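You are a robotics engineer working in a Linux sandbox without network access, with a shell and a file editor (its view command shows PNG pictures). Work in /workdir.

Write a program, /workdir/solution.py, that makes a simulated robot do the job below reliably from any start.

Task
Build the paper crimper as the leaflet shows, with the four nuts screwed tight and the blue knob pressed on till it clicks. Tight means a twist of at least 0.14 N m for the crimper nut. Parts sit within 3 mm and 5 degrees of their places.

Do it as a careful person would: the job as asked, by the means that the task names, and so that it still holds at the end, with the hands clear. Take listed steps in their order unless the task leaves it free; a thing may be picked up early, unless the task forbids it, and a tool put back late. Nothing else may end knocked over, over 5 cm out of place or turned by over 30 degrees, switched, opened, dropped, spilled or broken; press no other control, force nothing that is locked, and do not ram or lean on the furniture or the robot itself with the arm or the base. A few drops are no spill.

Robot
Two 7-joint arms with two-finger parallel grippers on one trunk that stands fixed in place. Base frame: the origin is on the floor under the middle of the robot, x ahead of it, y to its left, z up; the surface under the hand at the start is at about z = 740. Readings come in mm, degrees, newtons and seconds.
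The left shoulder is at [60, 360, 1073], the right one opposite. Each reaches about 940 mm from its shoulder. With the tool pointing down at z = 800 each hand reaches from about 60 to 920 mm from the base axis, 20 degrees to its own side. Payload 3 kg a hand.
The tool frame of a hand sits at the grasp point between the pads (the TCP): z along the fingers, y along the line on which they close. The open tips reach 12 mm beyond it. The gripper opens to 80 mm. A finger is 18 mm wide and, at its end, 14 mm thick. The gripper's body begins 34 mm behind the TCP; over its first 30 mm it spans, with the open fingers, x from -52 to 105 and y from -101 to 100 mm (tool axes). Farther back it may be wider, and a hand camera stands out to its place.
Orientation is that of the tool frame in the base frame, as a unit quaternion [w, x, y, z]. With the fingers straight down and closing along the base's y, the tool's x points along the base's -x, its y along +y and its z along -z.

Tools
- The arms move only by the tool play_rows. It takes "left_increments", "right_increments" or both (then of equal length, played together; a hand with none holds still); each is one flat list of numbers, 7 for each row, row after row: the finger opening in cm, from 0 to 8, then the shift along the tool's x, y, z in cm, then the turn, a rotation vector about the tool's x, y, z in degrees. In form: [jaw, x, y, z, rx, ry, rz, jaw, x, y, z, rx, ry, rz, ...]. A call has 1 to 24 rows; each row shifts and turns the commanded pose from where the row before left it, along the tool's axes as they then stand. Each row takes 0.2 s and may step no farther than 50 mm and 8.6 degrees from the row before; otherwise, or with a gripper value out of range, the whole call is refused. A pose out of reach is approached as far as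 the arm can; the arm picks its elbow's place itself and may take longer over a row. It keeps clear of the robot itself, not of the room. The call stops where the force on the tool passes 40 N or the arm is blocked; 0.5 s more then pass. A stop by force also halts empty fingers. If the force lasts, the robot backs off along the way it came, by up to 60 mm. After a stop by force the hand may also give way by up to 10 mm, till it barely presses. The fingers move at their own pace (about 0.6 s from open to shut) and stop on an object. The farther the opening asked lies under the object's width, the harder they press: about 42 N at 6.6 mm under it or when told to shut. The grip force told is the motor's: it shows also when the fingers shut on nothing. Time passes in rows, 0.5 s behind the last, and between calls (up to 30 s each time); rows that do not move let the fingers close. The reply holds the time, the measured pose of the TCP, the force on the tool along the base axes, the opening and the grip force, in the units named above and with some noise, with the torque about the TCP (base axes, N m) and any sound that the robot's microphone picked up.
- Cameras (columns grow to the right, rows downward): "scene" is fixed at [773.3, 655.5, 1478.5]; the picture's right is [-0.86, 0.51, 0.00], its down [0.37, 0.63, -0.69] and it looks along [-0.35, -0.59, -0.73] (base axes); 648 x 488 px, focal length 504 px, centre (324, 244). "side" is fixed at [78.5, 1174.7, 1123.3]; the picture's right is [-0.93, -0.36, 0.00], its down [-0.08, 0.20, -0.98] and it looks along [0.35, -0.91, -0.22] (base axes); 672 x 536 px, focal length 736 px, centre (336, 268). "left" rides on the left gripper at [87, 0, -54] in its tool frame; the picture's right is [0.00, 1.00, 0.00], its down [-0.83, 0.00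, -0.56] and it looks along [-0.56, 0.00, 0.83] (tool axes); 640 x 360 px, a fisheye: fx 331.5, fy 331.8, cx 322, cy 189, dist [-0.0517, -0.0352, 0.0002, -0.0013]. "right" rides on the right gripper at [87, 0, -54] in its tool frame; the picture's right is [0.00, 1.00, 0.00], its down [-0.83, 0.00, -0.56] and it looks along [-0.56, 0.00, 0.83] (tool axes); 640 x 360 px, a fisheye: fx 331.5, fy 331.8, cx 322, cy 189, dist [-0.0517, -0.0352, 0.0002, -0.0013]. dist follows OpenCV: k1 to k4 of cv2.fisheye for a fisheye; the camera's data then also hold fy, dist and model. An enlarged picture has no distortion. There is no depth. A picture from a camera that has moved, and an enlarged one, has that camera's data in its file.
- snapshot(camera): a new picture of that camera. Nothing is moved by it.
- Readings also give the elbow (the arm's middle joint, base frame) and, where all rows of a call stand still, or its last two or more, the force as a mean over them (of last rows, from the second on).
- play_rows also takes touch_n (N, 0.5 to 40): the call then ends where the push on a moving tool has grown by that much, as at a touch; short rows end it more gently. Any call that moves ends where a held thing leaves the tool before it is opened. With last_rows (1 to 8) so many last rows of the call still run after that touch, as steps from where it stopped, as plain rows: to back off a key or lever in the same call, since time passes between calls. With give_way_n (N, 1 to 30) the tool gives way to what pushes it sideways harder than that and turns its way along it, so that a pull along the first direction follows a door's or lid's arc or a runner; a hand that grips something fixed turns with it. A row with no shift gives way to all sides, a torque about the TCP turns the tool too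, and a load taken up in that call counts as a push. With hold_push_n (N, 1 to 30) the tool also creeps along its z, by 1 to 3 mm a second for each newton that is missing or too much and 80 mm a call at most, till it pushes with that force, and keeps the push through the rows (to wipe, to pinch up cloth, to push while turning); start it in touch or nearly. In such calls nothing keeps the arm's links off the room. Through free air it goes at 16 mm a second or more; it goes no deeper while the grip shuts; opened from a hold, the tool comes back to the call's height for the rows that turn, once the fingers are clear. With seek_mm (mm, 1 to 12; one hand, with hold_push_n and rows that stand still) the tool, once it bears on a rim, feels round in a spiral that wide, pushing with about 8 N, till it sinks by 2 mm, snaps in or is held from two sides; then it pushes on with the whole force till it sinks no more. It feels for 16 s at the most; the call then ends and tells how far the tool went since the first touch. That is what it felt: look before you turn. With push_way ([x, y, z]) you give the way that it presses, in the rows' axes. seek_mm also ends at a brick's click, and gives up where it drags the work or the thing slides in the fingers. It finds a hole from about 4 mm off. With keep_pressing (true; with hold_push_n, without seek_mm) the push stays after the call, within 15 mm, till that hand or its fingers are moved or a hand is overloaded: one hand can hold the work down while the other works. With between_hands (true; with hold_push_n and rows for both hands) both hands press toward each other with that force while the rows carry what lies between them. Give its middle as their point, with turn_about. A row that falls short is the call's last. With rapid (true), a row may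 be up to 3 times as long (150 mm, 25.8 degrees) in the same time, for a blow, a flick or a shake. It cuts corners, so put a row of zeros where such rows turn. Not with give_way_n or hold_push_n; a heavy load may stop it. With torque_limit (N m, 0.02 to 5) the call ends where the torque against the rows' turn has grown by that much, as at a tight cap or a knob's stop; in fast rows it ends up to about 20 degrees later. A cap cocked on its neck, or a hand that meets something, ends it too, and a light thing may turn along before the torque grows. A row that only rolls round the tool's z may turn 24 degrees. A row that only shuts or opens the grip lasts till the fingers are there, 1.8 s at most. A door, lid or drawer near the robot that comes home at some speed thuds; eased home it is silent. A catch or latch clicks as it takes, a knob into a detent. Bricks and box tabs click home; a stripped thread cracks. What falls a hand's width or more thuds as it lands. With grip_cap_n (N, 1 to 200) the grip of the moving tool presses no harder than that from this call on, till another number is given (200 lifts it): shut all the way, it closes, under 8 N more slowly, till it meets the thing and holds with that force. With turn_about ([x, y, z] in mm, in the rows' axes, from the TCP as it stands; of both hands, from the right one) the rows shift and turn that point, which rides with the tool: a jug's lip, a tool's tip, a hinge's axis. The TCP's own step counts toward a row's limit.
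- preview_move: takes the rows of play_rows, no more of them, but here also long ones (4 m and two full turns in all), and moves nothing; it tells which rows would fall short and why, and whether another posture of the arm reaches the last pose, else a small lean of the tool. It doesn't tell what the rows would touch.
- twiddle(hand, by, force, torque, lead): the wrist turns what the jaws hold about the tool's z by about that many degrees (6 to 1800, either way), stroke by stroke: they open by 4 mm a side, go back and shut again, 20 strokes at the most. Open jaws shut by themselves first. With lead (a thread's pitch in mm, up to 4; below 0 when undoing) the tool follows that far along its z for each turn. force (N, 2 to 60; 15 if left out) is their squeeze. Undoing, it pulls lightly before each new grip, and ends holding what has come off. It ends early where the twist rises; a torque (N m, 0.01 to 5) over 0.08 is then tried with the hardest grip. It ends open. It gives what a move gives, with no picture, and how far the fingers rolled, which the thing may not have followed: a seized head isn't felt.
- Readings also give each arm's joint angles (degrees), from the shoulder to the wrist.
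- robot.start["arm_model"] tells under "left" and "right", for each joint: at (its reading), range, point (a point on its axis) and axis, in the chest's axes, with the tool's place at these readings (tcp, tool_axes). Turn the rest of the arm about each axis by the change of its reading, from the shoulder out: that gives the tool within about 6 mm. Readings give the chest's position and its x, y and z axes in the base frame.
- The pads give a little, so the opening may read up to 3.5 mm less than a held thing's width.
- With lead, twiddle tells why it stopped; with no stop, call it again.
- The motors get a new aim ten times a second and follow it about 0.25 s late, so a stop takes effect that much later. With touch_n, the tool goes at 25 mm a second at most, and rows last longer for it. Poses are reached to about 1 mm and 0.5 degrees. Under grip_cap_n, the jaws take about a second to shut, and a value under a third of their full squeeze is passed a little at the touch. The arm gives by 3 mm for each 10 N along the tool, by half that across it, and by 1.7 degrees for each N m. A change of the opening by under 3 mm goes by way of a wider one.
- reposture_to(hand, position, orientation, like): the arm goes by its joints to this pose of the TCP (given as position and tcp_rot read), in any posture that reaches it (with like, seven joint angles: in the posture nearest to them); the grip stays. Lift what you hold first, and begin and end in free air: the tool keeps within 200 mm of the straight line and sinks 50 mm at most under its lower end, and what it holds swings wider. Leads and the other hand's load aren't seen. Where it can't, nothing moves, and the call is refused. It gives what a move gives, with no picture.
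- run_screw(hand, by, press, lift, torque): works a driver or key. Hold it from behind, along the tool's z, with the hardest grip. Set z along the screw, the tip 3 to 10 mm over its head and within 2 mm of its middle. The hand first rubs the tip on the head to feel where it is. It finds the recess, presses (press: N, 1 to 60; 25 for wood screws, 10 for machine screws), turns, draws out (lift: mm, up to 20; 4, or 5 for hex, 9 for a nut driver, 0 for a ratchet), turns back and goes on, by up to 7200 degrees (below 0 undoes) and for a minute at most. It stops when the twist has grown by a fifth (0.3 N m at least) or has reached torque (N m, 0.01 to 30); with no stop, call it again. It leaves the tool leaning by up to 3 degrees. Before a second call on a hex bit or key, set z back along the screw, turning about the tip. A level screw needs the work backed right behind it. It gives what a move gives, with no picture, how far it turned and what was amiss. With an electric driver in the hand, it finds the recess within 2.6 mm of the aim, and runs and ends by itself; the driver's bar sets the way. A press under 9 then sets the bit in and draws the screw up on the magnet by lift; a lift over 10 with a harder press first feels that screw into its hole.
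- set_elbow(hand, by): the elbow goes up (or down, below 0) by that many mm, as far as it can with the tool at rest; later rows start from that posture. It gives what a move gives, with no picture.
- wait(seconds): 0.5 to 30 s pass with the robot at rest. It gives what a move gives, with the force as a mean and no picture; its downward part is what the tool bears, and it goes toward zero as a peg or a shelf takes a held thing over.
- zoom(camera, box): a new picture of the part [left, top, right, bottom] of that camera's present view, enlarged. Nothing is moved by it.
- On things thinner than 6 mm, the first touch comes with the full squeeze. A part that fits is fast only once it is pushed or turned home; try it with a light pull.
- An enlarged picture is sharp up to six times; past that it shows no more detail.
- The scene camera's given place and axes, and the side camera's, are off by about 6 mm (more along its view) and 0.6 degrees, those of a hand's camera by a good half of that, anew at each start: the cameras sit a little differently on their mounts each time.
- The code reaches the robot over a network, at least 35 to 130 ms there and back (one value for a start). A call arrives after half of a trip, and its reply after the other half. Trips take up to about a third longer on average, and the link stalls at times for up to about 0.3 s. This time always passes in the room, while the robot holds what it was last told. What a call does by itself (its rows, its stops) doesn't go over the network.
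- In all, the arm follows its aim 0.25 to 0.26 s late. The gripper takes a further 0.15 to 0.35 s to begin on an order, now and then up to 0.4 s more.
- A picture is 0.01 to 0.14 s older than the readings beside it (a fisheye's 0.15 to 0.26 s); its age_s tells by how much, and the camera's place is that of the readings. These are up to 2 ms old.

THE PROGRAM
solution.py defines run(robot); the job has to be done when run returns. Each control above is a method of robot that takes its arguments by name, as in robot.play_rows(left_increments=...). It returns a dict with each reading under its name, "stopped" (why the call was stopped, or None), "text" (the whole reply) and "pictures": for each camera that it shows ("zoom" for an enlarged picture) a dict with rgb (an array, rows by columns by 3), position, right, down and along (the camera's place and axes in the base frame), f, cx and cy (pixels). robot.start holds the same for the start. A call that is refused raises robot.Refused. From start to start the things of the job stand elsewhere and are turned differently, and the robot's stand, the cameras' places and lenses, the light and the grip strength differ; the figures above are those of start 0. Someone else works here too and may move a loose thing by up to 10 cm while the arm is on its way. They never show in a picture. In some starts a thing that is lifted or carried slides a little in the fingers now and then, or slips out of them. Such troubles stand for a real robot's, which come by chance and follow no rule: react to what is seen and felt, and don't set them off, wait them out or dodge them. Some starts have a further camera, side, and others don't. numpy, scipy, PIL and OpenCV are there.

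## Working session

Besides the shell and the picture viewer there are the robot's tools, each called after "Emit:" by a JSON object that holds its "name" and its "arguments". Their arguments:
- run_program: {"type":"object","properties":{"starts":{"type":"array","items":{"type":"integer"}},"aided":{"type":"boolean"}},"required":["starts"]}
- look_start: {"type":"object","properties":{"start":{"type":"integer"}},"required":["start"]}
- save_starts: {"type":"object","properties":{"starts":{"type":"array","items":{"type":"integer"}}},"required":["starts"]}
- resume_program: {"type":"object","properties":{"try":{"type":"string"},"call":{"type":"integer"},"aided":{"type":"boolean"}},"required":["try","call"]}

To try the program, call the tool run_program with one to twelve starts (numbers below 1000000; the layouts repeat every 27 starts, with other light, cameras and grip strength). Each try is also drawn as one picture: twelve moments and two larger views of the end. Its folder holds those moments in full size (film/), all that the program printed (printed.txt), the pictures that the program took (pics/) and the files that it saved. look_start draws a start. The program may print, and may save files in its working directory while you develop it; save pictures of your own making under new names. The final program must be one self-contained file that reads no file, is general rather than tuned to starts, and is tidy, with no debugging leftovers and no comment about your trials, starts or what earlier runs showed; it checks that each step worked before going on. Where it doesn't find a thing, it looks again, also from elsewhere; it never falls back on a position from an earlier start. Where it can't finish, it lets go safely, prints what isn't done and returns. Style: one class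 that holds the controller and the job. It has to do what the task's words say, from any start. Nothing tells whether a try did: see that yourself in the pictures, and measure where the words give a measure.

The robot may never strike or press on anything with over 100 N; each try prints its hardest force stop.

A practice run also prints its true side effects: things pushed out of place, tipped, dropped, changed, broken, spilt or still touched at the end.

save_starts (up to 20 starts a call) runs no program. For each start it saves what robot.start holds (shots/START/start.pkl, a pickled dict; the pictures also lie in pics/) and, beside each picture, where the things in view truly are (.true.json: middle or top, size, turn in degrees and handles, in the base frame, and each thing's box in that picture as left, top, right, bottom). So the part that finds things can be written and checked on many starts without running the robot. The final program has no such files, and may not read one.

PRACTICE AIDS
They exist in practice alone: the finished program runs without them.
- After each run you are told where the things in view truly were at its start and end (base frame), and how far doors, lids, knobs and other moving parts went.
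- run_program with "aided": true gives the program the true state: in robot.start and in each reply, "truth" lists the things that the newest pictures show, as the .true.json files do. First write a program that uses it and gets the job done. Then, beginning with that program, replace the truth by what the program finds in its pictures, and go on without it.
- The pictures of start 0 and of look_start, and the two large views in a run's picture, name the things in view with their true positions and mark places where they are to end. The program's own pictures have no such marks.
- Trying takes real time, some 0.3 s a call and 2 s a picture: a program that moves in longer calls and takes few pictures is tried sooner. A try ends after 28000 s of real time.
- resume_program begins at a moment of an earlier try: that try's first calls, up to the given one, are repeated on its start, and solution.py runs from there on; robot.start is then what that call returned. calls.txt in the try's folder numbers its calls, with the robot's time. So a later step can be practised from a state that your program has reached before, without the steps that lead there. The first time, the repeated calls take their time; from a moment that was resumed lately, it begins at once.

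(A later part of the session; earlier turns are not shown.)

Emit:
{"name": "run_program", "arguments": {"starts": [0,1,3,6,7,8,12,15,18,22], "aided": true}}

```text
start 0: the program ran to its end; ended at 1230 s after 1107 calls; force stops 0; side effects: none; picture: runs/015_start0/film.png
truly, at the start (base frame, mm): lower bearing middle [434.0, 193.0, 761.0], turned 70.0 degrees; lower bearing middle [582.0, 190.0, 761.0], turned 96.0 degrees; drive roller middle [438.0, -328.0, 768.0], turned -177.0 degrees; middle bearing middle [436.0, -31.0, 762.0], turned -120.0 degrees; middle bearing middle [365.0, 261.0, 753.0], turned 177.0 degrees; top roller middle [508.0, -315.0, 768.0], turned -179.0 degrees; bearing cap middle [427.0, 81.0, 757.0], turned 93.0 degrees; bearing cap middle [727.0, 335.0, 748.0], turned 130.0 degrees; crimper nut middle [658.0, 211.0, 756.0], turned -2.0 degrees; crimper nut middle [427.0, 311.0, 750.0], turned 7.0 degrees; crimper nut middle [549.0, 46.0, 756.0], turned -175.0 degrees; crimper nut middle [410.0, -94.0, 756.0], turned 179.0 degrees; winding knob middle [637.0, -202.0, 764.0], turned -59.0 degrees; crimper base middle [548.0, -80.0, 798.0], turned -90.0 degrees; paper crimper board middle [548.0, -80.0, 755.0], turned -90.0 degrees; paper crimper leaflet middle [810.0, -68.0, 873.0], turned -90.0 degrees
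truly, at the end (base frame, mm): lower bearing middle [548.0, -141.0, 775.0], turned -90.0 degrees; lower bearing middle [548.0, -17.0, 775.0], turned 90.0 degrees; drive roller middle [548.0, -92.0, 787.0], turned -178.0 degrees; middle bearing middle [548.0, -143.0, 800.0], turned 90.0 degrees; middle bearing middle [549.0, -17.0, 800.0], turned -90.0 degrees; top roller middle [549.0, -78.0, 814.0], turned 176.0 degrees; bearing cap middle [548.0, -142.0, 822.0], turned -90.0 degrees; bearing cap middle [549.0, -17.0, 822.0], turned 90.0 degrees; crimper nut middle [658.0, 211.0, 756.0], turned -2.0 degrees; crimper nut middle [427.0, 311.0, 750.0], turned 7.0 degrees; crimper nut middle [549.0, 46.0, 756.0], turned -175.0 degrees; crimper nut middle [523.0, -142.0, 841.0], turned -135.0 degrees; winding knob middle [637.0, -202.0, 764.0], turned -59.0 degrees; crimper base middle [548.0, -80.0, 798.0], turned -90.0 degrees; paper crimper board middle [548.0, -80.0, 755.0], turned -90.0 degrees; paper crimper leaflet middle [810.0, -68.0, 873.0], turned -90.0 degrees
dev stop
setbacks 7 done 8 t 1230.1

start 1: the program ran to its end; ended at 1550 s after 764 calls; force stops 1, the hardest at 40 N; side effects: none; picture: runs/015_start1/film.png
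truly, at the start (base frame, mm): lower bearing middle [703.0, 328.0, 761.0], turned 113.0 degrees; lower bearing middle [434.0, -52.0, 761.0], turned -84.0 degrees; drive roller middle [438.0, -228.0, 768.0], turned -177.0 degrees; middle bearing middle [670.0, 196.0, 762.0], turned -16.0 degrees; middle bearing middle [448.0, 87.0, 762.0], turned 105.0 degrees; top roller middle [508.0, -215.0, 768.0], turned -179.0 degrees; bearing cap middle [416.0, 211.0, 757.0], turned -61.0 degrees; bearing cap middle [644.0, 467.0, 748.0], turned 97.0 degrees; crimper nut middle [417.0, 440.0, 747.0], turned 99.0 degrees; crimper nut middle [508.0, 341.0, 756.0], turned -135.0 degrees; crimper nut middle [420.0, 319.0, 756.0], turned 174.0 degrees; crimper nut middle [532.0, 419.0, 747.0], turned 79.0 degrees; winding knob middle [638.0, -61.0, 764.0], turned -49.0 degrees; paper crimper leaflet middle [814.0, 32.0, 873.0], turned -90.0 degrees; crimper base middle [548.0, 20.0, 798.0], turned -90.0 degrees; paper crimper board middle [548.0, 20.0, 755.0], turned -90.0 degrees
truly, at the end (base frame, mm): lower bearing middle [548.0, 83.0, 775.0], turned 89.0 degrees; lower bearing middle [547.0, -42.0, 775.0], turned -92.0 degrees; drive roller middle [548.0, 9.0, 787.0], turned -169.0 degrees; middle bearing middle [549.0, 83.0, 800.0], turned -91.0 degrees; middle bearing middle [547.0, -42.0, 800.0], turned 89.0 degrees; top roller middle [548.0, 21.0, 814.0], turned -180.0 degrees; bearing cap middle [549.0, 82.0, 822.0], turned 90.0 degrees; bearing cap middle [547.0, -42.0, 822.0], turned 89.0 degrees; crimper nut middle [572.0, -42.0, 838.0], turned 36.0 degrees; crimper nut middle [573.0, 82.0, 838.0], turned -157.0 degrees; crimper nut middle [523.0, 83.0, 838.0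], turned -153.0 degrees; crimper nut middle [522.0, -41.0, 838.0], turned 103.0 degrees; winding knob middle [546.0, -80.0, 787.0], turned 179.0 degrees
The paper crimper is built.
setbacks 0 done 13 t 1550.4

start 3: the program ran to its end; ended at 555 s after 470 calls; force stops 0; side effects: none; picture: runs/015_start3/film.png
truly, at the start (base frame, mm): lower bearing middle [358.0, 398.0, 752.0], turned -32.0 degrees; lower bearing middle [563.0, 60.0, 761.0], turned 142.0 degrees; drive roller middle [338.0, -278.0, 768.0], turned -177.0 degrees; middle bearing middle [256.0, 158.0, 748.0], turned 33.0 degrees; middle bearing middle [499.0, 343.0, 761.0], turned 178.0 degrees; top roller middle [408.0, -265.0, 768.0], turned -179.0 degrees; bearing cap middle [444.0, 413.0, 748.0], turned -21.0 degrees; bearing cap middle [456.0, 206.0, 757.0], turned -127.0 degrees; crimper nut middle [602.0, 336.0, 756.0], turned 74.0 degrees; crimper nut middle [326.0, 46.0, 756.0], turned 79.0 degrees; crimper nut middle [569.0, 210.0, 756.0], turned 135.0 degrees; crimper nut middle [341.0, 113.0, 756.0], turned -24.0 degrees; winding knob middle [568.0, -108.0, 764.0], turned -116.0 degrees; crimper base middle [448.0, -30.0, 798.0], turned -90.0 degrees; paper crimper board middle [448.0, -30.0, 755.0], turned -90.0 degrees; paper crimper leaflet middle [716.0, -33.0, 873.0], turned -89.0 degrees
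truly, at the end (base frame, mm): lower bearing middle [448.0, 33.0, 775.0], turned -90.0 degrees; lower bearing middle [449.0, -92.0, 775.0], turned 90.0 degrees; drive roller middle [448.0, -43.0, 787.0], turned -180.0 degrees; middle bearing middle [448.0, 33.0, 800.0], turned -90.0 degrees; middle bearing middle [448.0, -92.0, 800.0], turned 90.0 degrees; top roller middle [447.0, -28.0, 814.0], turned 4.0 degrees; bearing cap middle [444.0, 413.0, 748.0], turned -21.0 degrees; bearing cap middle [447.0, 33.0, 832.0], turned -90.0 degrees; crimper nut middle [602.0, 336.0, 756.0], turned 74.0 degrees; crimper nut middle [326.0, 46.0, 756.0], turned 79.0 degrees; crimper nut middle [569.0, 210.0, 756.0], turned 135.0 degrees; crimper nut middle [341.0, 113.0, 756.0], turned -24.0 degrees; winding knob middle [568.0, -108.0, 764.0], turned -116.0 degrees; crimper base middle [448.0, -30.0, 798.0], turned -90.0 degrees; paper crimper board middle [448.0, -30.0, 755.0], turned -90.0 degrees; paper crimper leaflet middle [716.0, -33.0, 873.0], turned -89.0 degrees
dev stop
setbacks 7 done 6 t 555.2

start 6: the program ran to its end; ended at 1954 s after 805 calls; force stops 1, the hardest at 40 N; side effects: none; picture: runs/015_start6/film.png
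truly, at the start (base frame, mm): lower bearing middle [677.0, 200.0, 759.0], turned 49.0 degrees; lower bearing middle [734.0, 12.0, 761.0], turned 10.0 degrees; drive roller middle [488.0, -428.0, 768.0], turned -178.0 degrees; middle bearing middle [566.0, 171.0, 762.0], turned -41.0 degrees; middle bearing middle [501.0, -94.0, 762.0], turned 92.0 degrees; top roller middle [558.0, -415.0, 768.0], turned -179.0 degrees; bearing cap middle [705.0, -73.0, 757.0], turned -104.0 degrees; bearing cap middle [508.0, -10.0, 757.0], turned -90.0 degrees; crimper nut middle [507.0, 170.0, 756.0], turned 14.0 degrees; crimper nut middle [636.0, 84.0, 756.0], turned 116.0 degrees; crimper nut middle [414.0, -109.0, 747.0], turned 102.0 degrees; crimper nut middle [502.0, 234.0, 747.0], turned 51.0 degrees; winding knob middle [485.0, -250.0, 764.0], turned 100.0 degrees; crimper base middle [598.0, -180.0, 798.0], turned -90.0 degrees; paper crimper board middle [598.0, -180.0, 755.0], turned -90.0 degrees; paper crimper leaflet middle [866.0, -217.0, 873.0], turned -90.0 degrees
truly, at the end (base frame, mm): lower bearing middle [593.0, -237.0, 775.0], turned -92.0 degrees; lower bearing middle [598.0, -113.0, 775.0], turned 88.0 degrees; drive roller middle [596.0, -187.0, 787.0], turned -179.0 degrees; middle bearing middle [598.0, -113.0, 800.0], turned -92.0 degrees; middle bearing middle [593.0, -238.0, 800.0], turned 88.0 degrees; top roller middle [596.0, -176.0, 814.0], turned 180.0 degrees; bearing cap middle [598.0, -114.0, 822.0], turned -92.0 degrees; bearing cap middle [593.0, -238.0, 822.0], turned -92.0 degrees; crimper nut middle [568.0, -237.0, 838.0], turned -4.0 degrees; crimper nut middle [572.0, -113.0, 838.0], turned -131.0 degrees; crimper nut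 middle [618.0, -239.0, 838.0], turned 171.0 degrees; crimper nut middle [622.0, -115.0, 838.0], turned 131.0 degrees; winding knob middle [592.0, -276.0, 787.0], turned -2.0 degrees; crimper base middle [595.0, -176.0, 798.0], turned -92.0 degrees
The paper crimper is built.
setbacks 2 done 13 t 1953.8

start 7: the program ran to its end; ended at 677 s after 539 calls; force stops 0; side effects: crimper roller is still touched; picture: runs/015_start7/film.png
truly, at the start (base frame, mm): lower bearing middle [445.0, 127.0, 761.0], turned -61.0 degrees; lower bearing middle [317.0, -106.0, 761.0], turned 64.0 degrees; drive roller middle [338.0, -278.0, 768.0], turned -177.0 degrees; middle bearing middle [384.0, 257.0, 762.0], turned -77.0 degrees; middle bearing middle [309.0, 178.0, 762.0], turned 23.0 degrees; top roller middle [408.0, -265.0, 768.0], turned -179.0 degrees; bearing cap middle [314.0, 10.0, 757.0], turned -109.0 degrees; bearing cap middle [537.0, 67.0, 757.0], turned -153.0 degrees; crimper nut middle [514.0, 412.0, 747.0], turned 83.0 degrees; crimper nut middle [266.0, 87.0, 747.0], turned -103.0 degrees; crimper nut middle [383.0, 349.0, 750.0], turned -122.0 degrees; crimper nut middle [466.0, -150.0, 756.0], turned 99.0 degrees; winding knob middle [557.0, -17.0, 764.0], turned 166.0 degrees; paper crimper leaflet middle [716.0, -51.0, 873.0], turned -88.0 degrees; crimper base middle [448.0, -30.0, 798.0], turned -90.0 degrees; paper crimper board middle [448.0, -30.0, 755.0], turned -90.0 degrees
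truly, at the end (base frame, mm): lower bearing middle [449.0, 32.0, 775.0], turned -90.0 degrees; lower bearing middle [448.0, -92.0, 775.0], turned -90.0 degrees; drive roller middle [449.0, -43.0, 787.0], turned -174.0 degrees; middle bearing middle [449.0, 32.0, 800.0], turned -90.0 degrees; middle bearing middle [449.0, -92.0, 800.0], turned -89.0 degrees; top roller middle [449.0, -28.0, 875.0], turned 132.0 degrees; bearing cap middle [314.0, 10.0, 757.0], turned -109.0 degrees; bearing cap middle [537.0, 67.0, 757.0], turned -153.0 degrees; crimper nut middle [514.0, 412.0, 747.0], turned 83.0 degrees; crimper nut middle [266.0, 87.0, 747.0], turned -103.0 degrees; crimper nut middle [383.0, 349.0, 750.0], turned -122.0 degrees; crimper nut middle [466.0, -150.0, 756.0], turned 99.0 degrees; winding knob middle [557.0, -17.0, 764.0], turned 166.0 degrees; crimper base middle [448.0, -30.0, 798.0], turned -90.0 degrees; paper crimper board middle [448.0, -30.0, 755.0], turned -90.0 degrees; paper crimper leaflet middle [716.0, -51.0, 873.0], turned -88.0 degrees
dev stop
setbacks 7 done 5 t 675.5

start 8: the program ran to its end; ended at 1105 s after 822 calls; force stops 0; side effects: none; picture: runs/015_start8/film.png
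truly, at the start (base frame, mm): lower bearing middle [539.0, 336.0, 761.0], turned -105.0 degrees; lower bearing middle [515.0, 39.0, 761.0], turned -58.0 degrees; drive roller middle [538.0, -278.0, 768.0], turned -177.0 degrees; middle bearing middle [638.0, 321.0, 762.0], turned 158.0 degrees; middle bearing middle [767.0, 387.0, 753.0], turned 45.0 degrees; top roller middle [608.0, -265.0, 768.0], turned -179.0 degrees; bearing cap middle [515.0, 215.0, 757.0], turned 71.0 degrees; bearing cap middle [785.0, 91.0, 757.0], turned -179.0 degrees; crimper nut middle [516.0, 425.0, 747.0], turned 172.0 degrees; crimper nut middle [556.0, 112.0, 756.0], turned 168.0 degrees; crimper nut middle [654.0, 127.0, 756.0], turned -60.0 degrees; crimper nut middle [801.0, 255.0, 756.0], turned -171.0 degrees; winding knob middle [686.0, -288.0, 764.0], turned 140.0 degrees; crimper base middle [648.0, -30.0, 798.0], turned -90.0 degrees; paper crimper board middle [648.0, -30.0, 755.0], turned -90.0 degrees; paper crimper leaflet middle [908.0, -30.0, 873.0], turned -90.0 degrees
truly, at the end (base frame, mm): lower bearing middle [646.0, 34.0, 775.0], turned -90.0 degrees; lower bearing middle [647.0, -90.0, 775.0], turned -89.0 degrees; drive roller middle [647.0, -41.0, 787.0], turned -179.0 degrees; middle bearing middle [646.0, 34.0, 800.0], turned -90.0 degrees; middle bearing middle [647.0, -91.0, 800.0], turned 90.0 degrees; top roller middle [646.0, -27.0, 814.0], turned 177.0 degrees; bearing cap middle [646.0, 34.0, 822.0], turned 90.0 degrees; bearing cap middle [647.0, -90.0, 822.0], turned 91.0 degrees; crimper nut middle [516.0, 425.0, 747.0], turned 172.0 degrees; crimper nut middle [556.0, 112.0, 756.0], turned 168.0 degrees; crimper nut middle [621.0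, 33.0, 838.0], turned -32.0 degrees; crimper nut middle [801.0, 255.0, 756.0], turned -171.0 degrees; winding knob middle [686.0, -288.0, 764.0], turned 140.0 degrees; crimper base middle [647.0, -29.0, 798.0], turned -90.0 degrees; paper crimper board middle [648.0, -30.0, 755.0], turned -90.0 degrees; paper crimper leaflet middle [908.0, -30.0, 873.0], turned -90.0 degrees
dev stop
setbacks 7 done 8 t 1104.6

start 12: the program ran to its end; ended at 1373 s after 972 calls; force stops 0; side effects: none; picture: runs/015_start12/film.png
truly, at the start (base frame, mm): lower bearing middle [311.0, 286.0, 761.0], turned -112.0 degrees; lower bearing middle [312.0, 385.0, 752.0], turned 139.0 degrees; drive roller middle [338.0, -278.0, 768.0], turned -177.0 degrees; middle bearing middle [622.0, 301.0, 760.0], turned -56.0 degrees; middle bearing middle [407.0, 135.0, 762.0], turned -97.0 degrees; top roller middle [408.0, -265.0, 768.0], turned -179.0 degrees; bearing cap middle [270.0, 170.0, 748.0], turned 14.0 degrees; bearing cap middle [296.0, 50.0, 757.0], turned -4.0 degrees; crimper nut middle [548.0, -24.0, 756.0], turned -177.0 degrees; crimper nut middle [503.0, 211.0, 756.0], turned 142.0 degrees; crimper nut middle [684.0, 246.0, 747.0], turned -46.0 degrees; crimper nut middle [397.0, 422.0, 747.0], turned 93.0 degrees; winding knob middle [502.0, -285.0, 764.0], turned 16.0 degrees; paper crimper leaflet middle [708.0, -30.0, 873.0], turned -90.0 degrees; crimper base middle [448.0, -30.0, 798.0], turned -90.0 degrees; paper crimper board middle [448.0, -30.0, 755.0], turned -90.0 degrees
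truly, at the end (base frame, mm): lower bearing middle [447.0, -92.0, 775.0], turned 90.0 degrees; lower bearing middle [447.0, 33.0, 775.0], turned 90.0 degrees; drive roller middle [447.0, -42.0, 787.0], turned -178.0 degrees; middle bearing middle [448.0, 33.0, 800.0], turned -90.0 degrees; middle bearing middle [447.0, -93.0, 800.0], turned 90.0 degrees; top roller middle [448.0, -31.0, 814.0], turned -178.0 degrees; bearing cap middle [448.0, 33.0, 822.0], turned -90.0 degrees; bearing cap middle [447.0, -92.0, 822.0], turned -90.0 degrees; crimper nut middle [422.0, -92.0, 841.0], turned 13.0 degrees; crimper nut middle [423.0, 32.0, 838.0], turned 112.0 degrees; crimper nut middle [684.0, 246.0, 747.0], turned -46.0 degrees; crimper nut middle [397.0, 422.0, 747.0], turned 93.0 degrees; winding knob middle [503.0, -286.0, 764.0], turned 16.0 degrees; crimper base middle [447.0, -30.0, 798.0], turned -90.0 degrees; paper crimper board middle [449.0, -31.0, 755.0], turned -90.0 degrees; paper crimper leaflet middle [708.0, -30.0, 873.0], turned -90.0 degrees
dev stop
setbacks 7 done 9 t 1373.0

start 15: the program ran to its end; ended at 256 s after 203 calls; force stops 0; side effects: pressed on wallx- with the arm or base; picture: runs/015_start15/film.png
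truly, at the start (base frame, mm): lower bearing middle [263.0, 16.0, 752.0], turned 177.0 degrees; lower bearing middle [599.0, 327.0, 761.0], turned -40.0 degrees; drive roller middle [338.0, -278.0, 768.0], turned -177.0 degrees; middle bearing middle [445.0, 201.0, 762.0], turned 149.0 degrees; middle bearing middle [255.0, 290.0, 748.0], turned 116.0 degrees; top roller middle [408.0, -265.0, 768.0], turned -178.0 degrees; bearing cap middle [584.0, 141.0, 757.0], turned 2.0 degrees; bearing cap middle [462.0, 389.0, 748.0], turned 140.0 degrees; crimper nut middle [537.0, 370.0, 747.0], turned -52.0 degrees; crimper nut middle [328.0, 99.0, 756.0], turned -112.0 degrees; crimper nut middle [357.0, 400.0, 747.0], turned 129.0 degrees; crimper nut middle [535.0, -11.0, 756.0], turned -15.0 degrees; winding knob middle [562.0, -309.0, 764.0], turned -141.0 degrees; crimper base middle [448.0, -30.0, 798.0], turned -90.0 degrees; paper crimper leaflet middle [715.0, -22.0, 873.0], turned -89.0 degrees; paper crimper board middle [448.0, -30.0, 755.0], turned -90.0 degrees
truly, at the end (base frame, mm): lower bearing middle [448.0, 32.0, 775.0], turned -90.0 degrees; lower bearing middle [448.0, -92.0, 775.0], turned -90.0 degrees; drive roller middle [338.0, -278.0, 768.0], turned -177.0 degrees; middle bearing middle [445.0, 201.0, 762.0], turned 149.0 degrees; middle bearing middle [255.0, 290.0, 748.0], turned 116.0 degrees; top roller middle [408.0, -265.0, 768.0], turned -178.0 degrees; bearing cap middle [584.0, 141.0, 757.0], turned 2.0 degrees; bearing cap middle [462.0, 389.0, 748.0], turned 140.0 degrees; crimper nut middle [537.0, 370.0, 747.0], turned -52.0 degrees; crimper nut middle [328.0, 99.0, 756.0], turned -111.0 degrees; crimper nut middle [357.0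, 400.0, 747.0], turned 129.0 degrees; crimper nut middle [535.0, -11.0, 756.0], turned -15.0 degrees; winding knob middle [562.0, -309.0, 764.0], turned -141.0 degrees; crimper base middle [448.0, -30.0, 798.0], turned -90.0 degrees; paper crimper board middle [448.0, -30.0, 755.0], turned -90.0 degrees
Stopped: the right hand was stopped on its way: stopped in row 1 (right hand): the arm was blocked (forearm on something outside); the commanded pose is now the measured one. Not done: drive roller, middle bearing, middle bearing, top roller, bearing cap, bearing cap, nut, nut, nut, nut, knob
dev stop
setbacks 7 done 2 t 255.4

start 18: the program ran to its end; ended at 333 s after 281 calls; force stops 0; side effects: none; picture: runs/015_start18/film.png
truly, at the start (base frame, mm): lower bearing middle [394.0, 133.0, 761.0], turned -98.0 degrees; lower bearing middle [522.0, 377.0, 748.0], turned 47.0 degrees; drive roller middle [388.0, -278.0, 768.0], turned -177.0 degrees; middle bearing middle [602.0, 11.0, 762.0], turned 40.0 degrees; middle bearing middle [638.0, 241.0, 762.0], turned 171.0 degrees; top roller middle [458.0, -265.0, 768.0], turned -179.0 degrees; bearing cap middle [373.0, 260.0, 757.0], turned 119.0 degrees; bearing cap middle [314.0, -26.0, 748.0], turned 47.0 degrees; crimper nut middle [413.0, 27.0, 756.0], turned 92.0 degrees; crimper nut middle [507.0, 190.0, 756.0], turned -37.0 degrees; crimper nut middle [444.0, 238.0, 756.0], turned 126.0 degrees; crimper nut middle [703.0, 216.0, 747.0], turned 113.0 degrees; winding knob middle [478.0, 95.0, 764.0], turned 141.0 degrees; crimper base middle [498.0, -30.0, 798.0], turned -90.0 degrees; paper crimper board middle [498.0, -30.0, 755.0], turned -90.0 degrees; paper crimper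 leaflet middle [758.0, -30.0, 873.0], turned -90.0 degrees
truly, at the end (base frame, mm): lower bearing middle [497.0, -92.0, 775.0], turned 90.0 degrees; lower bearing middle [497.0, 33.0, 775.0], turned 90.0 degrees; drive roller middle [497.0, -42.0, 787.0], turned 0.0 degrees; middle bearing middle [497.0, -91.0, 800.0], turned -90.0 degrees; middle bearing middle [638.0, 241.0, 762.0], turned 171.0 degrees; top roller middle [458.0, -265.0, 768.0], turned -180.0 degrees; bearing cap middle [373.0, 260.0, 757.0], turned 119.0 degrees; bearing cap middle [314.0, -26.0, 748.0], turned 47.0 degrees; crimper nut middle [413.0, 27.0, 756.0], turned 92.0 degrees; crimper nut middle [507.0, 190.0, 756.0], turned -37.0 degrees; crimper nut middle [444.0, 238.0, 756.0], turned 126.0 degrees; crimper nut middle [703.0, 216.0, 747.0], turned 113.0 degrees; winding knob middle [478.0, 95.0, 764.0], turned 141.0 degrees
Stopped: the right hand was stopped on its way: stopped in row 2 (right hand): the arm was blocked (forearm on something outside); the commanded pose is now the measured one. Not done: middle bearing, top roller, bearing cap, bearing cap, nut, nut, nut, nut, knob
setbacks 6 done 4 t 332.6

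start 22: the program ran to its end; ended at 1148 s after 1064 calls; force stops 0; side effects: none; picture: runs/015_start22/film.png
truly, at the start (base frame, mm): lower bearing middle [410.0, 61.0, 761.0], turned -34.0 degrees; lower bearing middle [499.0, 246.0, 760.0], turned -2.0 degrees; drive roller middle [388.0, -378.0, 768.0], turned -177.0 degrees; middle bearing middle [390.0, -99.0, 762.0], turned -154.0 degrees; middle bearing middle [591.0, 293.0, 753.0], turned 31.0 degrees; top roller middle [458.0, -365.0, 768.0], turned -179.0 degrees; bearing cap middle [652.0, 116.0, 757.0], turned -66.0 degrees; bearing cap middle [584.0, 16.0, 757.0], turned -111.0 degrees; crimper nut middle [456.0, 278.0, 747.0], turned 78.0 degrees; crimper nut middle [357.0, -16.0, 756.0], turned 138.0 degrees; crimper nut middle [612.0, -83.0, 756.0], turned 120.0 degrees; crimper nut middle [340.0, 167.0, 756.0], turned 9.0 degrees; winding knob middle [608.0, -278.0, 764.0], turned -44.0 degrees; crimper base middle [498.0, -130.0, 798.0], turned -90.0 degrees; paper crimper board middle [498.0, -130.0, 755.0], turned -90.0 degrees; paper crimper leaflet middle [758.0, -130.0, 873.0], turned -90.0 degrees
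truly, at the end (base frame, mm): lower bearing middle [498.0, -192.0, 775.0], turned -90.0 degrees; lower bearing middle [498.0, -67.0, 775.0], turned 90.0 degrees; drive roller middle [498.0, -142.0, 787.0], turned -178.0 degrees; middle bearing middle [498.0, -68.0, 800.0], turned -90.0 degrees; middle bearing middle [498.0, -193.0, 800.0], turned 90.0 degrees; top roller middle [498.0, -129.0, 814.0], turned 177.0 degrees; bearing cap middle [499.0, -67.0, 822.0], turned -90.0 degrees; bearing cap middle [497.0, -193.0, 822.0], turned -90.0 degrees; crimper nut middle [456.0, 278.0, 747.0], turned 78.0 degrees; crimper nut middle [357.0, -16.0, 756.0], turned 138.0 degrees; crimper nut middle [523.0, -192.0, 841.0], turned -98.0 degrees; crimper nut middle [340.0, 167.0, 756.0], turned 9.0 degrees; winding knob middle [608.0, -278.0, 764.0], turned -44.0 degrees; crimper base middle [498.0, -130.0, 798.0], turned -90.0 degrees; paper crimper board middle [498.0, -130.0, 755.0], turned -90.0 degrees; paper crimper leaflet middle [758.0, -130.0, 873.0], turned -90.0 degrees
dev stop
setbacks 7 done 8 t 1147.8
```

```bash
cd /workdir && ls && wc -l src/*.py dev.py solution.py && cat mk.sh lg.sh && ls runs runs/015
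```

```text
cal0.py
data.py
dev.py
dev_collect.py
exp1.py
exp2.py
fake.py
grid.py
kin0.py
lg.sh
lib0.py
lib1.py
log.txt
mk.sh
mont.py
pics
rp.py
runs
shots
show_truth.py
solution.py
src
start0
sub.py
t1.py
t2.py
t3.py
t4.py
t5.py
t6.py
t_big.py
t_cal.py
t_cal2.py
t_cal3.py
t_col.py
t_dbg.py
t_find.py
t_fit.py
t_gear.py
t_kin.py
t_list.py
t_map.py
t_one.py
t_par.py
t_par2.py
t_res.py
t_sheet.py
t_spot.py
tab.py
truths.py
v
vis0.py
    67 src/10_head.py
   178 src/20_geom.py
    45 src/30_view.py
   197 src/35_fit.py
   113 src/40_map.py
    46 src/45_grasp.py
   140 src/50_motion.py
   176 src/60_looking.py
   227 src/70_handling.py
    81 src/80_job.py
   120 dev.py
  1392 solution.py
  2782 total
#!/bin/bash
# mk.sh            -> clean solution.py ; mk.sh dev "OPTS" -> with harness
cd /workdir
cat src/[1-8]*.py > solution.py
if [ "$1" = dev ]; then echo -e "\nKEEP=True; SKIP_TIGHTEN=0; MAX_SETBACKS=8; MAX_T=1e9; $2" >> solution.py; cat dev.py >> solution.py; fi
python -c "import ast;ast.parse(open('solution.py').read())"; wc -l solution.py
#!/bin/bash
# lg.sh run start [from to]
awk -v a=${3:-0} -v b=${4:-99999} '{n=substr($0,2,4)+0; if(n>=a&&n<=b)print}' /workdir/runs/$1_start$2/log.txt | grep -v -e "joints allow" -e "feel True" | sed 's/the force on the tool changed by as much as was asked.* at \[/touch at [/; s/  */ /g' | cut -c1-200
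runs:
003_start0
004_start0
005_start0
005_start4
006_start2
007_start2
008_start2
009_start2
010_start2
011_start2
012_start2
013_start0
013_start10
013_start12
013_start15
013_start16
013_start18
013_start21
013_start3
013_start5
013_start6
013_start7
013_start8
014_start12
014_start2
014_start5
014_start6
015_start0
015_start1
015_start12
015_start15
015_start18
015_start22
015_start3
015_start6
015_start7
015_start8ls: cannot access 'runs/015': No such file or directory
```

```bash
cd /workdir && cat src/10_head.py src/20_geom.py src/30_view.py
```

```text
"""Builds the paper crimper shown on the leaflet.

The hand cameras are calibrated on the four posts. Every part is then found by its colour, measured
by fitting its edges, picked with a grasp that clears everything known, measured again in the
fingers and set in its place under a force guard. A part that lies wrongly or out of reach is first
stood upright on a free spot. Lengths are in mm and angles in degrees; a pose is a 4 x 4 matrix.
"""
from itertools import islice, product
from types import SimpleNamespace

import cv2
import numpy as np
from numpy.linalg import inv, norm
from scipy.optimize import least_squares
from scipy.spatial.transform import Rotation

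HANDS = ("left", "right")
OTHER = {"left": "right", "right": "left"}
SIDE = {"left": 1, "right": -1}

TABLE_Z = 740.0
BOARD_THICKNESS = 9.0
PARKING = (400, 480, 1020)
FINGER_ROOM = 9.0
TOUCH = 4.0
TORQUE = 0.22

# The crimper's frame lies on the board under the middle of the base: x away from its front, y to the left.
PLATE_TOP = 14.0
POST_TOP = 98.0
TIGHT_NUT_Z = 88.5
POST_X, POST_Y = 25.0, 62.0
POSTS = [(x, y) for y in (POST_Y, -POST_Y) for x in (POST_X, -POST_X)]

# A bearing's frame has x along its length and z up; round parts have z along their axis.
LOWER, MIDDLE, CAP = "lower bearing", "middle bearing", "bearing cap"
DRIVE, TOP, NUT, KNOB = "drive roller", "top roller", "nut", "knob"
BASE, BOARD, LEAFLET = "base", "board", "leaflet"
BEARINGS, ROLLERS = (LOWER, MIDDLE, CAP), (DRIVE, TOP)
HALF = {LOWER: (35, 8, 12), MIDDLE: (35, 8, 13.5), CAP: (35, 8, 8), NUT: (11, 11, 7.5),
        KNOB: (20.5, 20.5, 15.5), DRIVE: (13, 13, 52), TOP: (13, 13, 52)}
BEVEL = 0.15
NOTCHED_FACES = {LOWER: (1,), MIDDLE: (1, -1), CAP: (-1,)}
ROUND_OUTLINE = {NUT: [(7, -7.5), (10.5, -2.5), (10.5, 7.5)], KNOB: [(10, -15.5), (20, -0.5), (20, 15.5)],
                 DRIVE: [(13, -52), (13, 52)], TOP: [(13, -52), (13, 52)]}
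FOOTPRINT = {LOWER: (35, 9), MIDDLE: (35, 9), CAP: (35, 9), NUT: (10, 10), KNOB: (19, 19),
             DRIVE: (48, 12), TOP: (48, 12)}
# Where round parts are held: the height on the axis, how far the TCP stays behind that, and the width.
ROUND_GRIP = {NUT: (2.5, 5, 21.5), KNOB: (7.5, 2, 40), DRIVE: (0, 2, 26), TOP: (0, 2, 26)}
SHAFT_ENDS = {DRIVE: (-100, 74), TOP: (-74, 74)}

# Log red, green and blue are mixed into brightness, redness and yellowness.
FEATURE_MIX = np.float32([[1 / 3, 1, 0.5], [1 / 3, -1, 0.5], [1 / 3, 0, -1]])
FAINT_EDGE = 0.02
# How much brightness counts beside colour for the edges of a thing.
SHADING = {LOWER: 1.0, MIDDLE: 0.3, CAP: 0.3, NUT: 0.1, KNOB: 0.3, DRIVE: 0.3, TOP: 0.3, BASE: 1.0}
SEARCH_STAGES = ((1, 5), (0.6, 5), (0.4, 5), (0.25, 2), (0.15, 2))

SURVEY_STOPS = (("right", 680, -280), ("right", 360, -280), ("left", 680, 380), ("left", 360, 380),
                ("left", 360, 60), ("left", 680, 60))
SURVEY_SHIFTS = ((0, 0), (-50, 90), (40, -90))
# Distance, twist, swing and sideways shift of the poses from which a camera is calibrated.
CALIBRATION_STOPS = ((240, 0, (0, 0, 0), 80), (240, 0, (0, 0, 0), -80), (190, 70, (0, 0, 0), 0),
                     (190, 0, (25, 0, 0), 0), (190, 0, (-25, 0, 0), 0), (190, -70, (0, 0, 0), 0),
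                     (170, 0, (0, -12, 0), 0))


# ---------------------------------------------------------------- poses and boxes

def pose(rotation=None, position=(0, 0, 0)):
    matrix = np.eye(4)
    if rotation is not None:
        matrix[:3, :3] = rotation
    matrix[:3, 3] = position
    return matrix


def shift(x=0.0, y=0.0, z=0.0):
    return pose(None, (x, y, z))


def turn(x=0.0, y=0.0, z=0.0):
    """The pose that turns by this rotation vector."""
    return pose(cv2.Rodrigues(np.radians([float(x), float(y), float(z)]))[0])


def rotation_vector(matrix):
    return Rotation.from_matrix(matrix[:3, :3]).as_rotvec(degrees=True)


def apply(matrix, points):
    return np.asarray(points, float) @ matrix[:3, :3].T + matrix[:3, 3]


def unit(vector):
    return vector / np.maximum(norm(vector, axis=-1, keepdims=True), 1e-9)


def lean_of(axes):
    """The angle between directions and straight up."""
    return np.degrees(np.arccos(np.clip(axes[..., 2], -1, 1)))


def apart(first, second):
    """The level distance between two poses."""
    return norm(first[:2, 3] - second[:2, 3])


def heading(matrix):
    return np.degrees(np.arctan2(matrix[1, 0], matrix[0, 0]))


X, Y, Z = np.eye(3)
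SHOULDER = np.array([60.0, 360.0, 1073.0])
DOWN = pose(np.diag([-1.0, 1.0, -1.0]))
MOUNT = pose(np.array([[0, -0.8270, -0.5622], [1, 0, 0], [0, -0.5622, 0.8270]]), (87, 0, -54.3))


def tool_pose(position, twist=0.0, swing=(0, 0, 0)):
    """A tool that points down, is twisted about the vertical and then swung aside."""
    return shift(*position) @ turn(*swing) @ turn(z=twist) @ DOWN


def azimuth(hand, position):
    """The direction in which a place lies from a shoulder."""
    away = position - SHOULDER * (1, SIDE[hand], 1)
    return np.degrees(np.arctan2(away[..., 1], away[..., 0]))


def wrist_of(hand, tools):
    """Where the wrist is at these tool poses, counted from the shoulder."""
    return tools[..., :3, 3] - 230 * tools[..., :3, 2] - SHOULDER * (1, SIDE[hand], 1)


def winding(hand, tools):
    """Roughly how far the last joint of an arm is from the middle of its range at these tool poses."""
    outward = unit(wrist_of(hand, tools))
    hinge = np.cross(unit(outward - 0.8 * Z), tools[..., :3, 2]) + 0.4 * unit(np.cross(Z, outward))
    roll = np.degrees(np.arctan2((hinge * tools[..., :3, 0]).sum(-1), (hinge * tools[..., :3, 1]).sum(-1)))
    return (45 * SIDE[hand] - roll + 180) % 360 - 180


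def tool_coordinates(hand, tool):
    """Position, twist and swing of a tool pose as one vector, with the twist as the arm has to wind it."""
    twist = np.degrees(np.arctan2(-tool[1, 0] - tool[0, 1], tool[1, 1] - tool[0, 0]))
    wound = azimuth(hand, tool[:3, 3]) - 45 * SIDE[hand] + winding(hand, tool)
    swing = unit(np.cross(-Z, tool[:3, 2])) * lean_of(-tool[:3, 2])
    return np.r_[tool[:3, 3], twist + 360 * round((wound - twist) / 360), swing]


def tool_line(hand, stops, step=45.0, step_angle=8.0):
    """Tool poses in even steps from the first stop through the others."""
    coordinates, path = [tool_coordinates(hand, stop) for stop in stops], []
    for start, end in zip(coordinates, coordinates[1:]):
        change = end - start
        count = np.ceil(max(norm(change[:3]) / step, (abs(change[3]) + norm(change[4:])) / step_angle) - 1e-6)
        path += [tool_pose(c[:3], c[3], c[4:]) for c in start + np.outer(np.arange(1, count + 1) / count, change)]
    return path


def strain(hand, tools):
    """How awkward tool poses are for an arm: about 0 where they are easy, over 1 where out of reach."""
    return np.maximum(abs(norm(wrist_of(hand, tools), axis=-1) - 490) / 320, abs(winding(hand, tools)) / 155) ** 4


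def facing(point, distance, twist=0.0, swing=(0, 0, 0), ahead=34.0):
    """The tool pose whose camera sees a point from that far, so many degrees ahead of the tool's axis."""
    sight = MOUNT[:3, 3] + distance * np.array([-np.sin(np.radians(ahead)), 0, np.cos(np.radians(ahead))])
    return tool_pose(point, twist, swing) @ shift(*-sight)


def box(frame, low, high):
    """A box as a 4 x 4 array: its pose, with the half sizes in the last row."""
    low, high = np.array(low, float), np.array(high, float)
    result = frame @ shift(*(low + high) / 2)
    result[3, :3] = np.abs(high - low) / 2
    return result


def moved(frame, boxes):
    result = np.array(boxes).reshape(-1, 4, 4)
    result[:, :3] = frame[:3, :3] @ result[:, :3]
    result[:, :3, 3] += frame[:3, 3]
    return result


def corners(boxes):
    signs = np.array(list(product((-1, 1), repeat=3)))
    return np.array([(signs * b[3, :3]) @ b[:3, :3].T + b[:3, 3] for b in boxes])


def clearance(first, second):
    """The least gap between two sets of boxes, by separating axes; below 0 where they overlap."""
    first, second = np.asarray(first), np.asarray(second)
    if not len(first) or not len(second):
        return np.inf
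    spans = [np.einsum("nij,nj->ni", np.abs(b[:, :3, :3]), b[:, 3, :3]) for b in (first, second)]
    apart = first[:, None, :3, 3] - second[None, :, :3, 3]
    rough = (np.abs(apart) - spans[0][:, None] - spans[1][None]).max(2)
    i, j = np.nonzero(rough < 25)
    if not len(i):
        return rough.min()
    a, b = first[i, :3, :3].transpose(0, 2, 1), second[j, :3, :3].transpose(0, 2, 1)
    axes = unit(np.concatenate([a, b, np.cross(a[:, :, None], b[:, None]).reshape(-1, 9, 3)], 1))
    gaps = np.abs(axes @ apart[i, j, :, None])[..., 0]
    for frames, halves in ((a, first[i, 3, :3]), (b, second[j, 3, :3])):
        gaps -= (np.abs(axes @ frames.transpose(0, 2, 1)) * halves[:, None]).sum(2)
    gaps[norm(axes, axis=2) < 0.5] = -np.inf
    return min(gaps.max(1).min(), 25)


HAND_BODY = [box(np.eye(4), (-21, -102, -60), (21, 102, -34)),
             box(np.eye(4), (-31, -104, -125), (31, 102, -60)),
             box(np.eye(4), (-53, -17, -85), (-28, 17, -44)),
             box(MOUNT, (-13, -14, -28), (13, 14, 0)),
             box(np.eye(4), (30, -6, -100), (80, 6, -68)),
             box(np.eye(4), (-44, -92, -150), (44, 92, -108)),
             box(np.eye(4), (-46, -46, -270), (46, 46, -108))]

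# The leaflet's frame lies on the table under the middle of its lower edge.
LEAFLET_SLOPE = turn(y=-65)
LEAFLET_FACE = [box(LEAFLET_SLOPE, (10, -220, -2), (300, 220, 0))]
LEAFLET_BODY = [box(LEAFLET_SLOPE, (0, -214, -20), (296, 214, 4)), box(np.eye(4), (80, -214, 0), (196, 214, 170))]


def finger_boxes(gap):
    return [box(np.eye(4), (-width, side * gap / 2, back), (width, side * (gap / 2 + thickness), front))
            for side in (1, -1) for width, thickness, back, front in
            ((9, 15, -9, 12), (10, 20, -14, -5), (10.5, 25, -34, -14))]


def part_boxes(kind):
    half = np.array(HALF[kind], float)
    boxes = [box(np.eye(4), -half, half)]
    if kind in ROLLERS:
        boxes.append(box(np.eye(4), (-5, -5, SHAFT_ENDS[kind][0]), (5, 5, SHAFT_ENDS[kind][1])))
    return boxes


def lowest_point(kind, frame):
    """The height of the lowest point of a part in this pose."""
    up, half = frame[2, :3], HALF[kind]
    if kind in BEARINGS:
        return frame[2, 3] - np.abs(up) @ half
    return frame[2, 3] + min(z * up[2] - radius * norm(up[:2]) for radius, z in ROUND_OUTLINE[kind])


# ---------------------------------------------------------------- pictures

def to_pixels(lens, points):
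    """Where points, given in the camera's axes, lie in its picture."""
    flat, depth = points[..., :2], np.maximum(points[..., 2:], 1)
    if "dist" not in lens:
        return flat / depth * lens["f"] + (lens["cx"] - 0.5, lens["cy"] - 0.5)
    angle = np.arctan2(norm(flat, axis=-1, keepdims=True), depth)
    angle = angle * np.polyval([*lens["dist"][::-1], 1], angle ** 2)
    return unit(flat) * angle * (lens["f"], lens["fy"]) + (lens["cx"] - 0.5, lens["cy"] - 0.5)


def camera_of(picture):
    axes = np.stack([picture["right"], picture["down"], picture["along"]], 1)
    return pose(Rotation.from_matrix(axes).as_matrix(), picture["position"])


def make_view(picture, tool, mount, grain=1.0, shading=1.0):
    """A picture made ready for measuring, shrunk by its grain."""
    rgb = cv2.resize(picture["rgb"], None, fx=1 / grain, fy=1 / grain, interpolation=cv2.INTER_AREA)
    lens = {key: picture[key] / grain for key in ("f", "fy", "cx", "cy") if key in picture}
    mask = np.ones(rgb.shape[:2], np.float32)
    if "dist" in picture:
        lens["dist"] = picture["dist"]
        rows, columns = np.indices(mask.shape)
        mask[np.hypot(columns - lens["cx"], rows - lens["cy"]) > 0.9 * lens["f"]] = 0
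    features = np.log(cv2.GaussianBlur(np.float32(rgb), (0, 0), 0.7) + 15) @ (FEATURE_MIX * np.float32([shading, 1, 1]))
    dy, dx = np.gradient(features, axis=(0, 1))
    field = np.dstack([(dx * dx - dy * dy).sum(2), 2 * (dx * dy).sum(2)])
    field /= (dx * dx + dy * dy).sum(2, keepdims=True) + FAINT_EDGE ** 2
    fields = {blur: cv2.GaussianBlur(field, (0, 0), blur + 0.6) * (1 + blur / 4) for blur in (0, 2, 5)}
    return SimpleNamespace(tool=tool, camera=tool @ mount, lens=lens, features=features, fields=fields,
                           open=cv2.erode(mask, np.ones((5, 5)), borderValue=0))


def without(view, boxes):
    """The view with these boxes masked out."""
    mask = np.ones_like(view.open)
    for points in corners(boxes):
        between = points[:, None, None] + np.linspace(0, 0.5, 3)[:, None] * (points[:, None] - points[:, None, None])
        pixels = to_pixels(view.lens, apply(inv(view.camera), between.reshape(-1, 3)))
        cv2.fillConvexPoly(mask, cv2.convexHull(np.int32(np.clip(pixels, -9000, 9000))), 0)
    return SimpleNamespace(**{**vars(view), "open": view.open * cv2.erode(mask, np.ones((5, 5)))})
```

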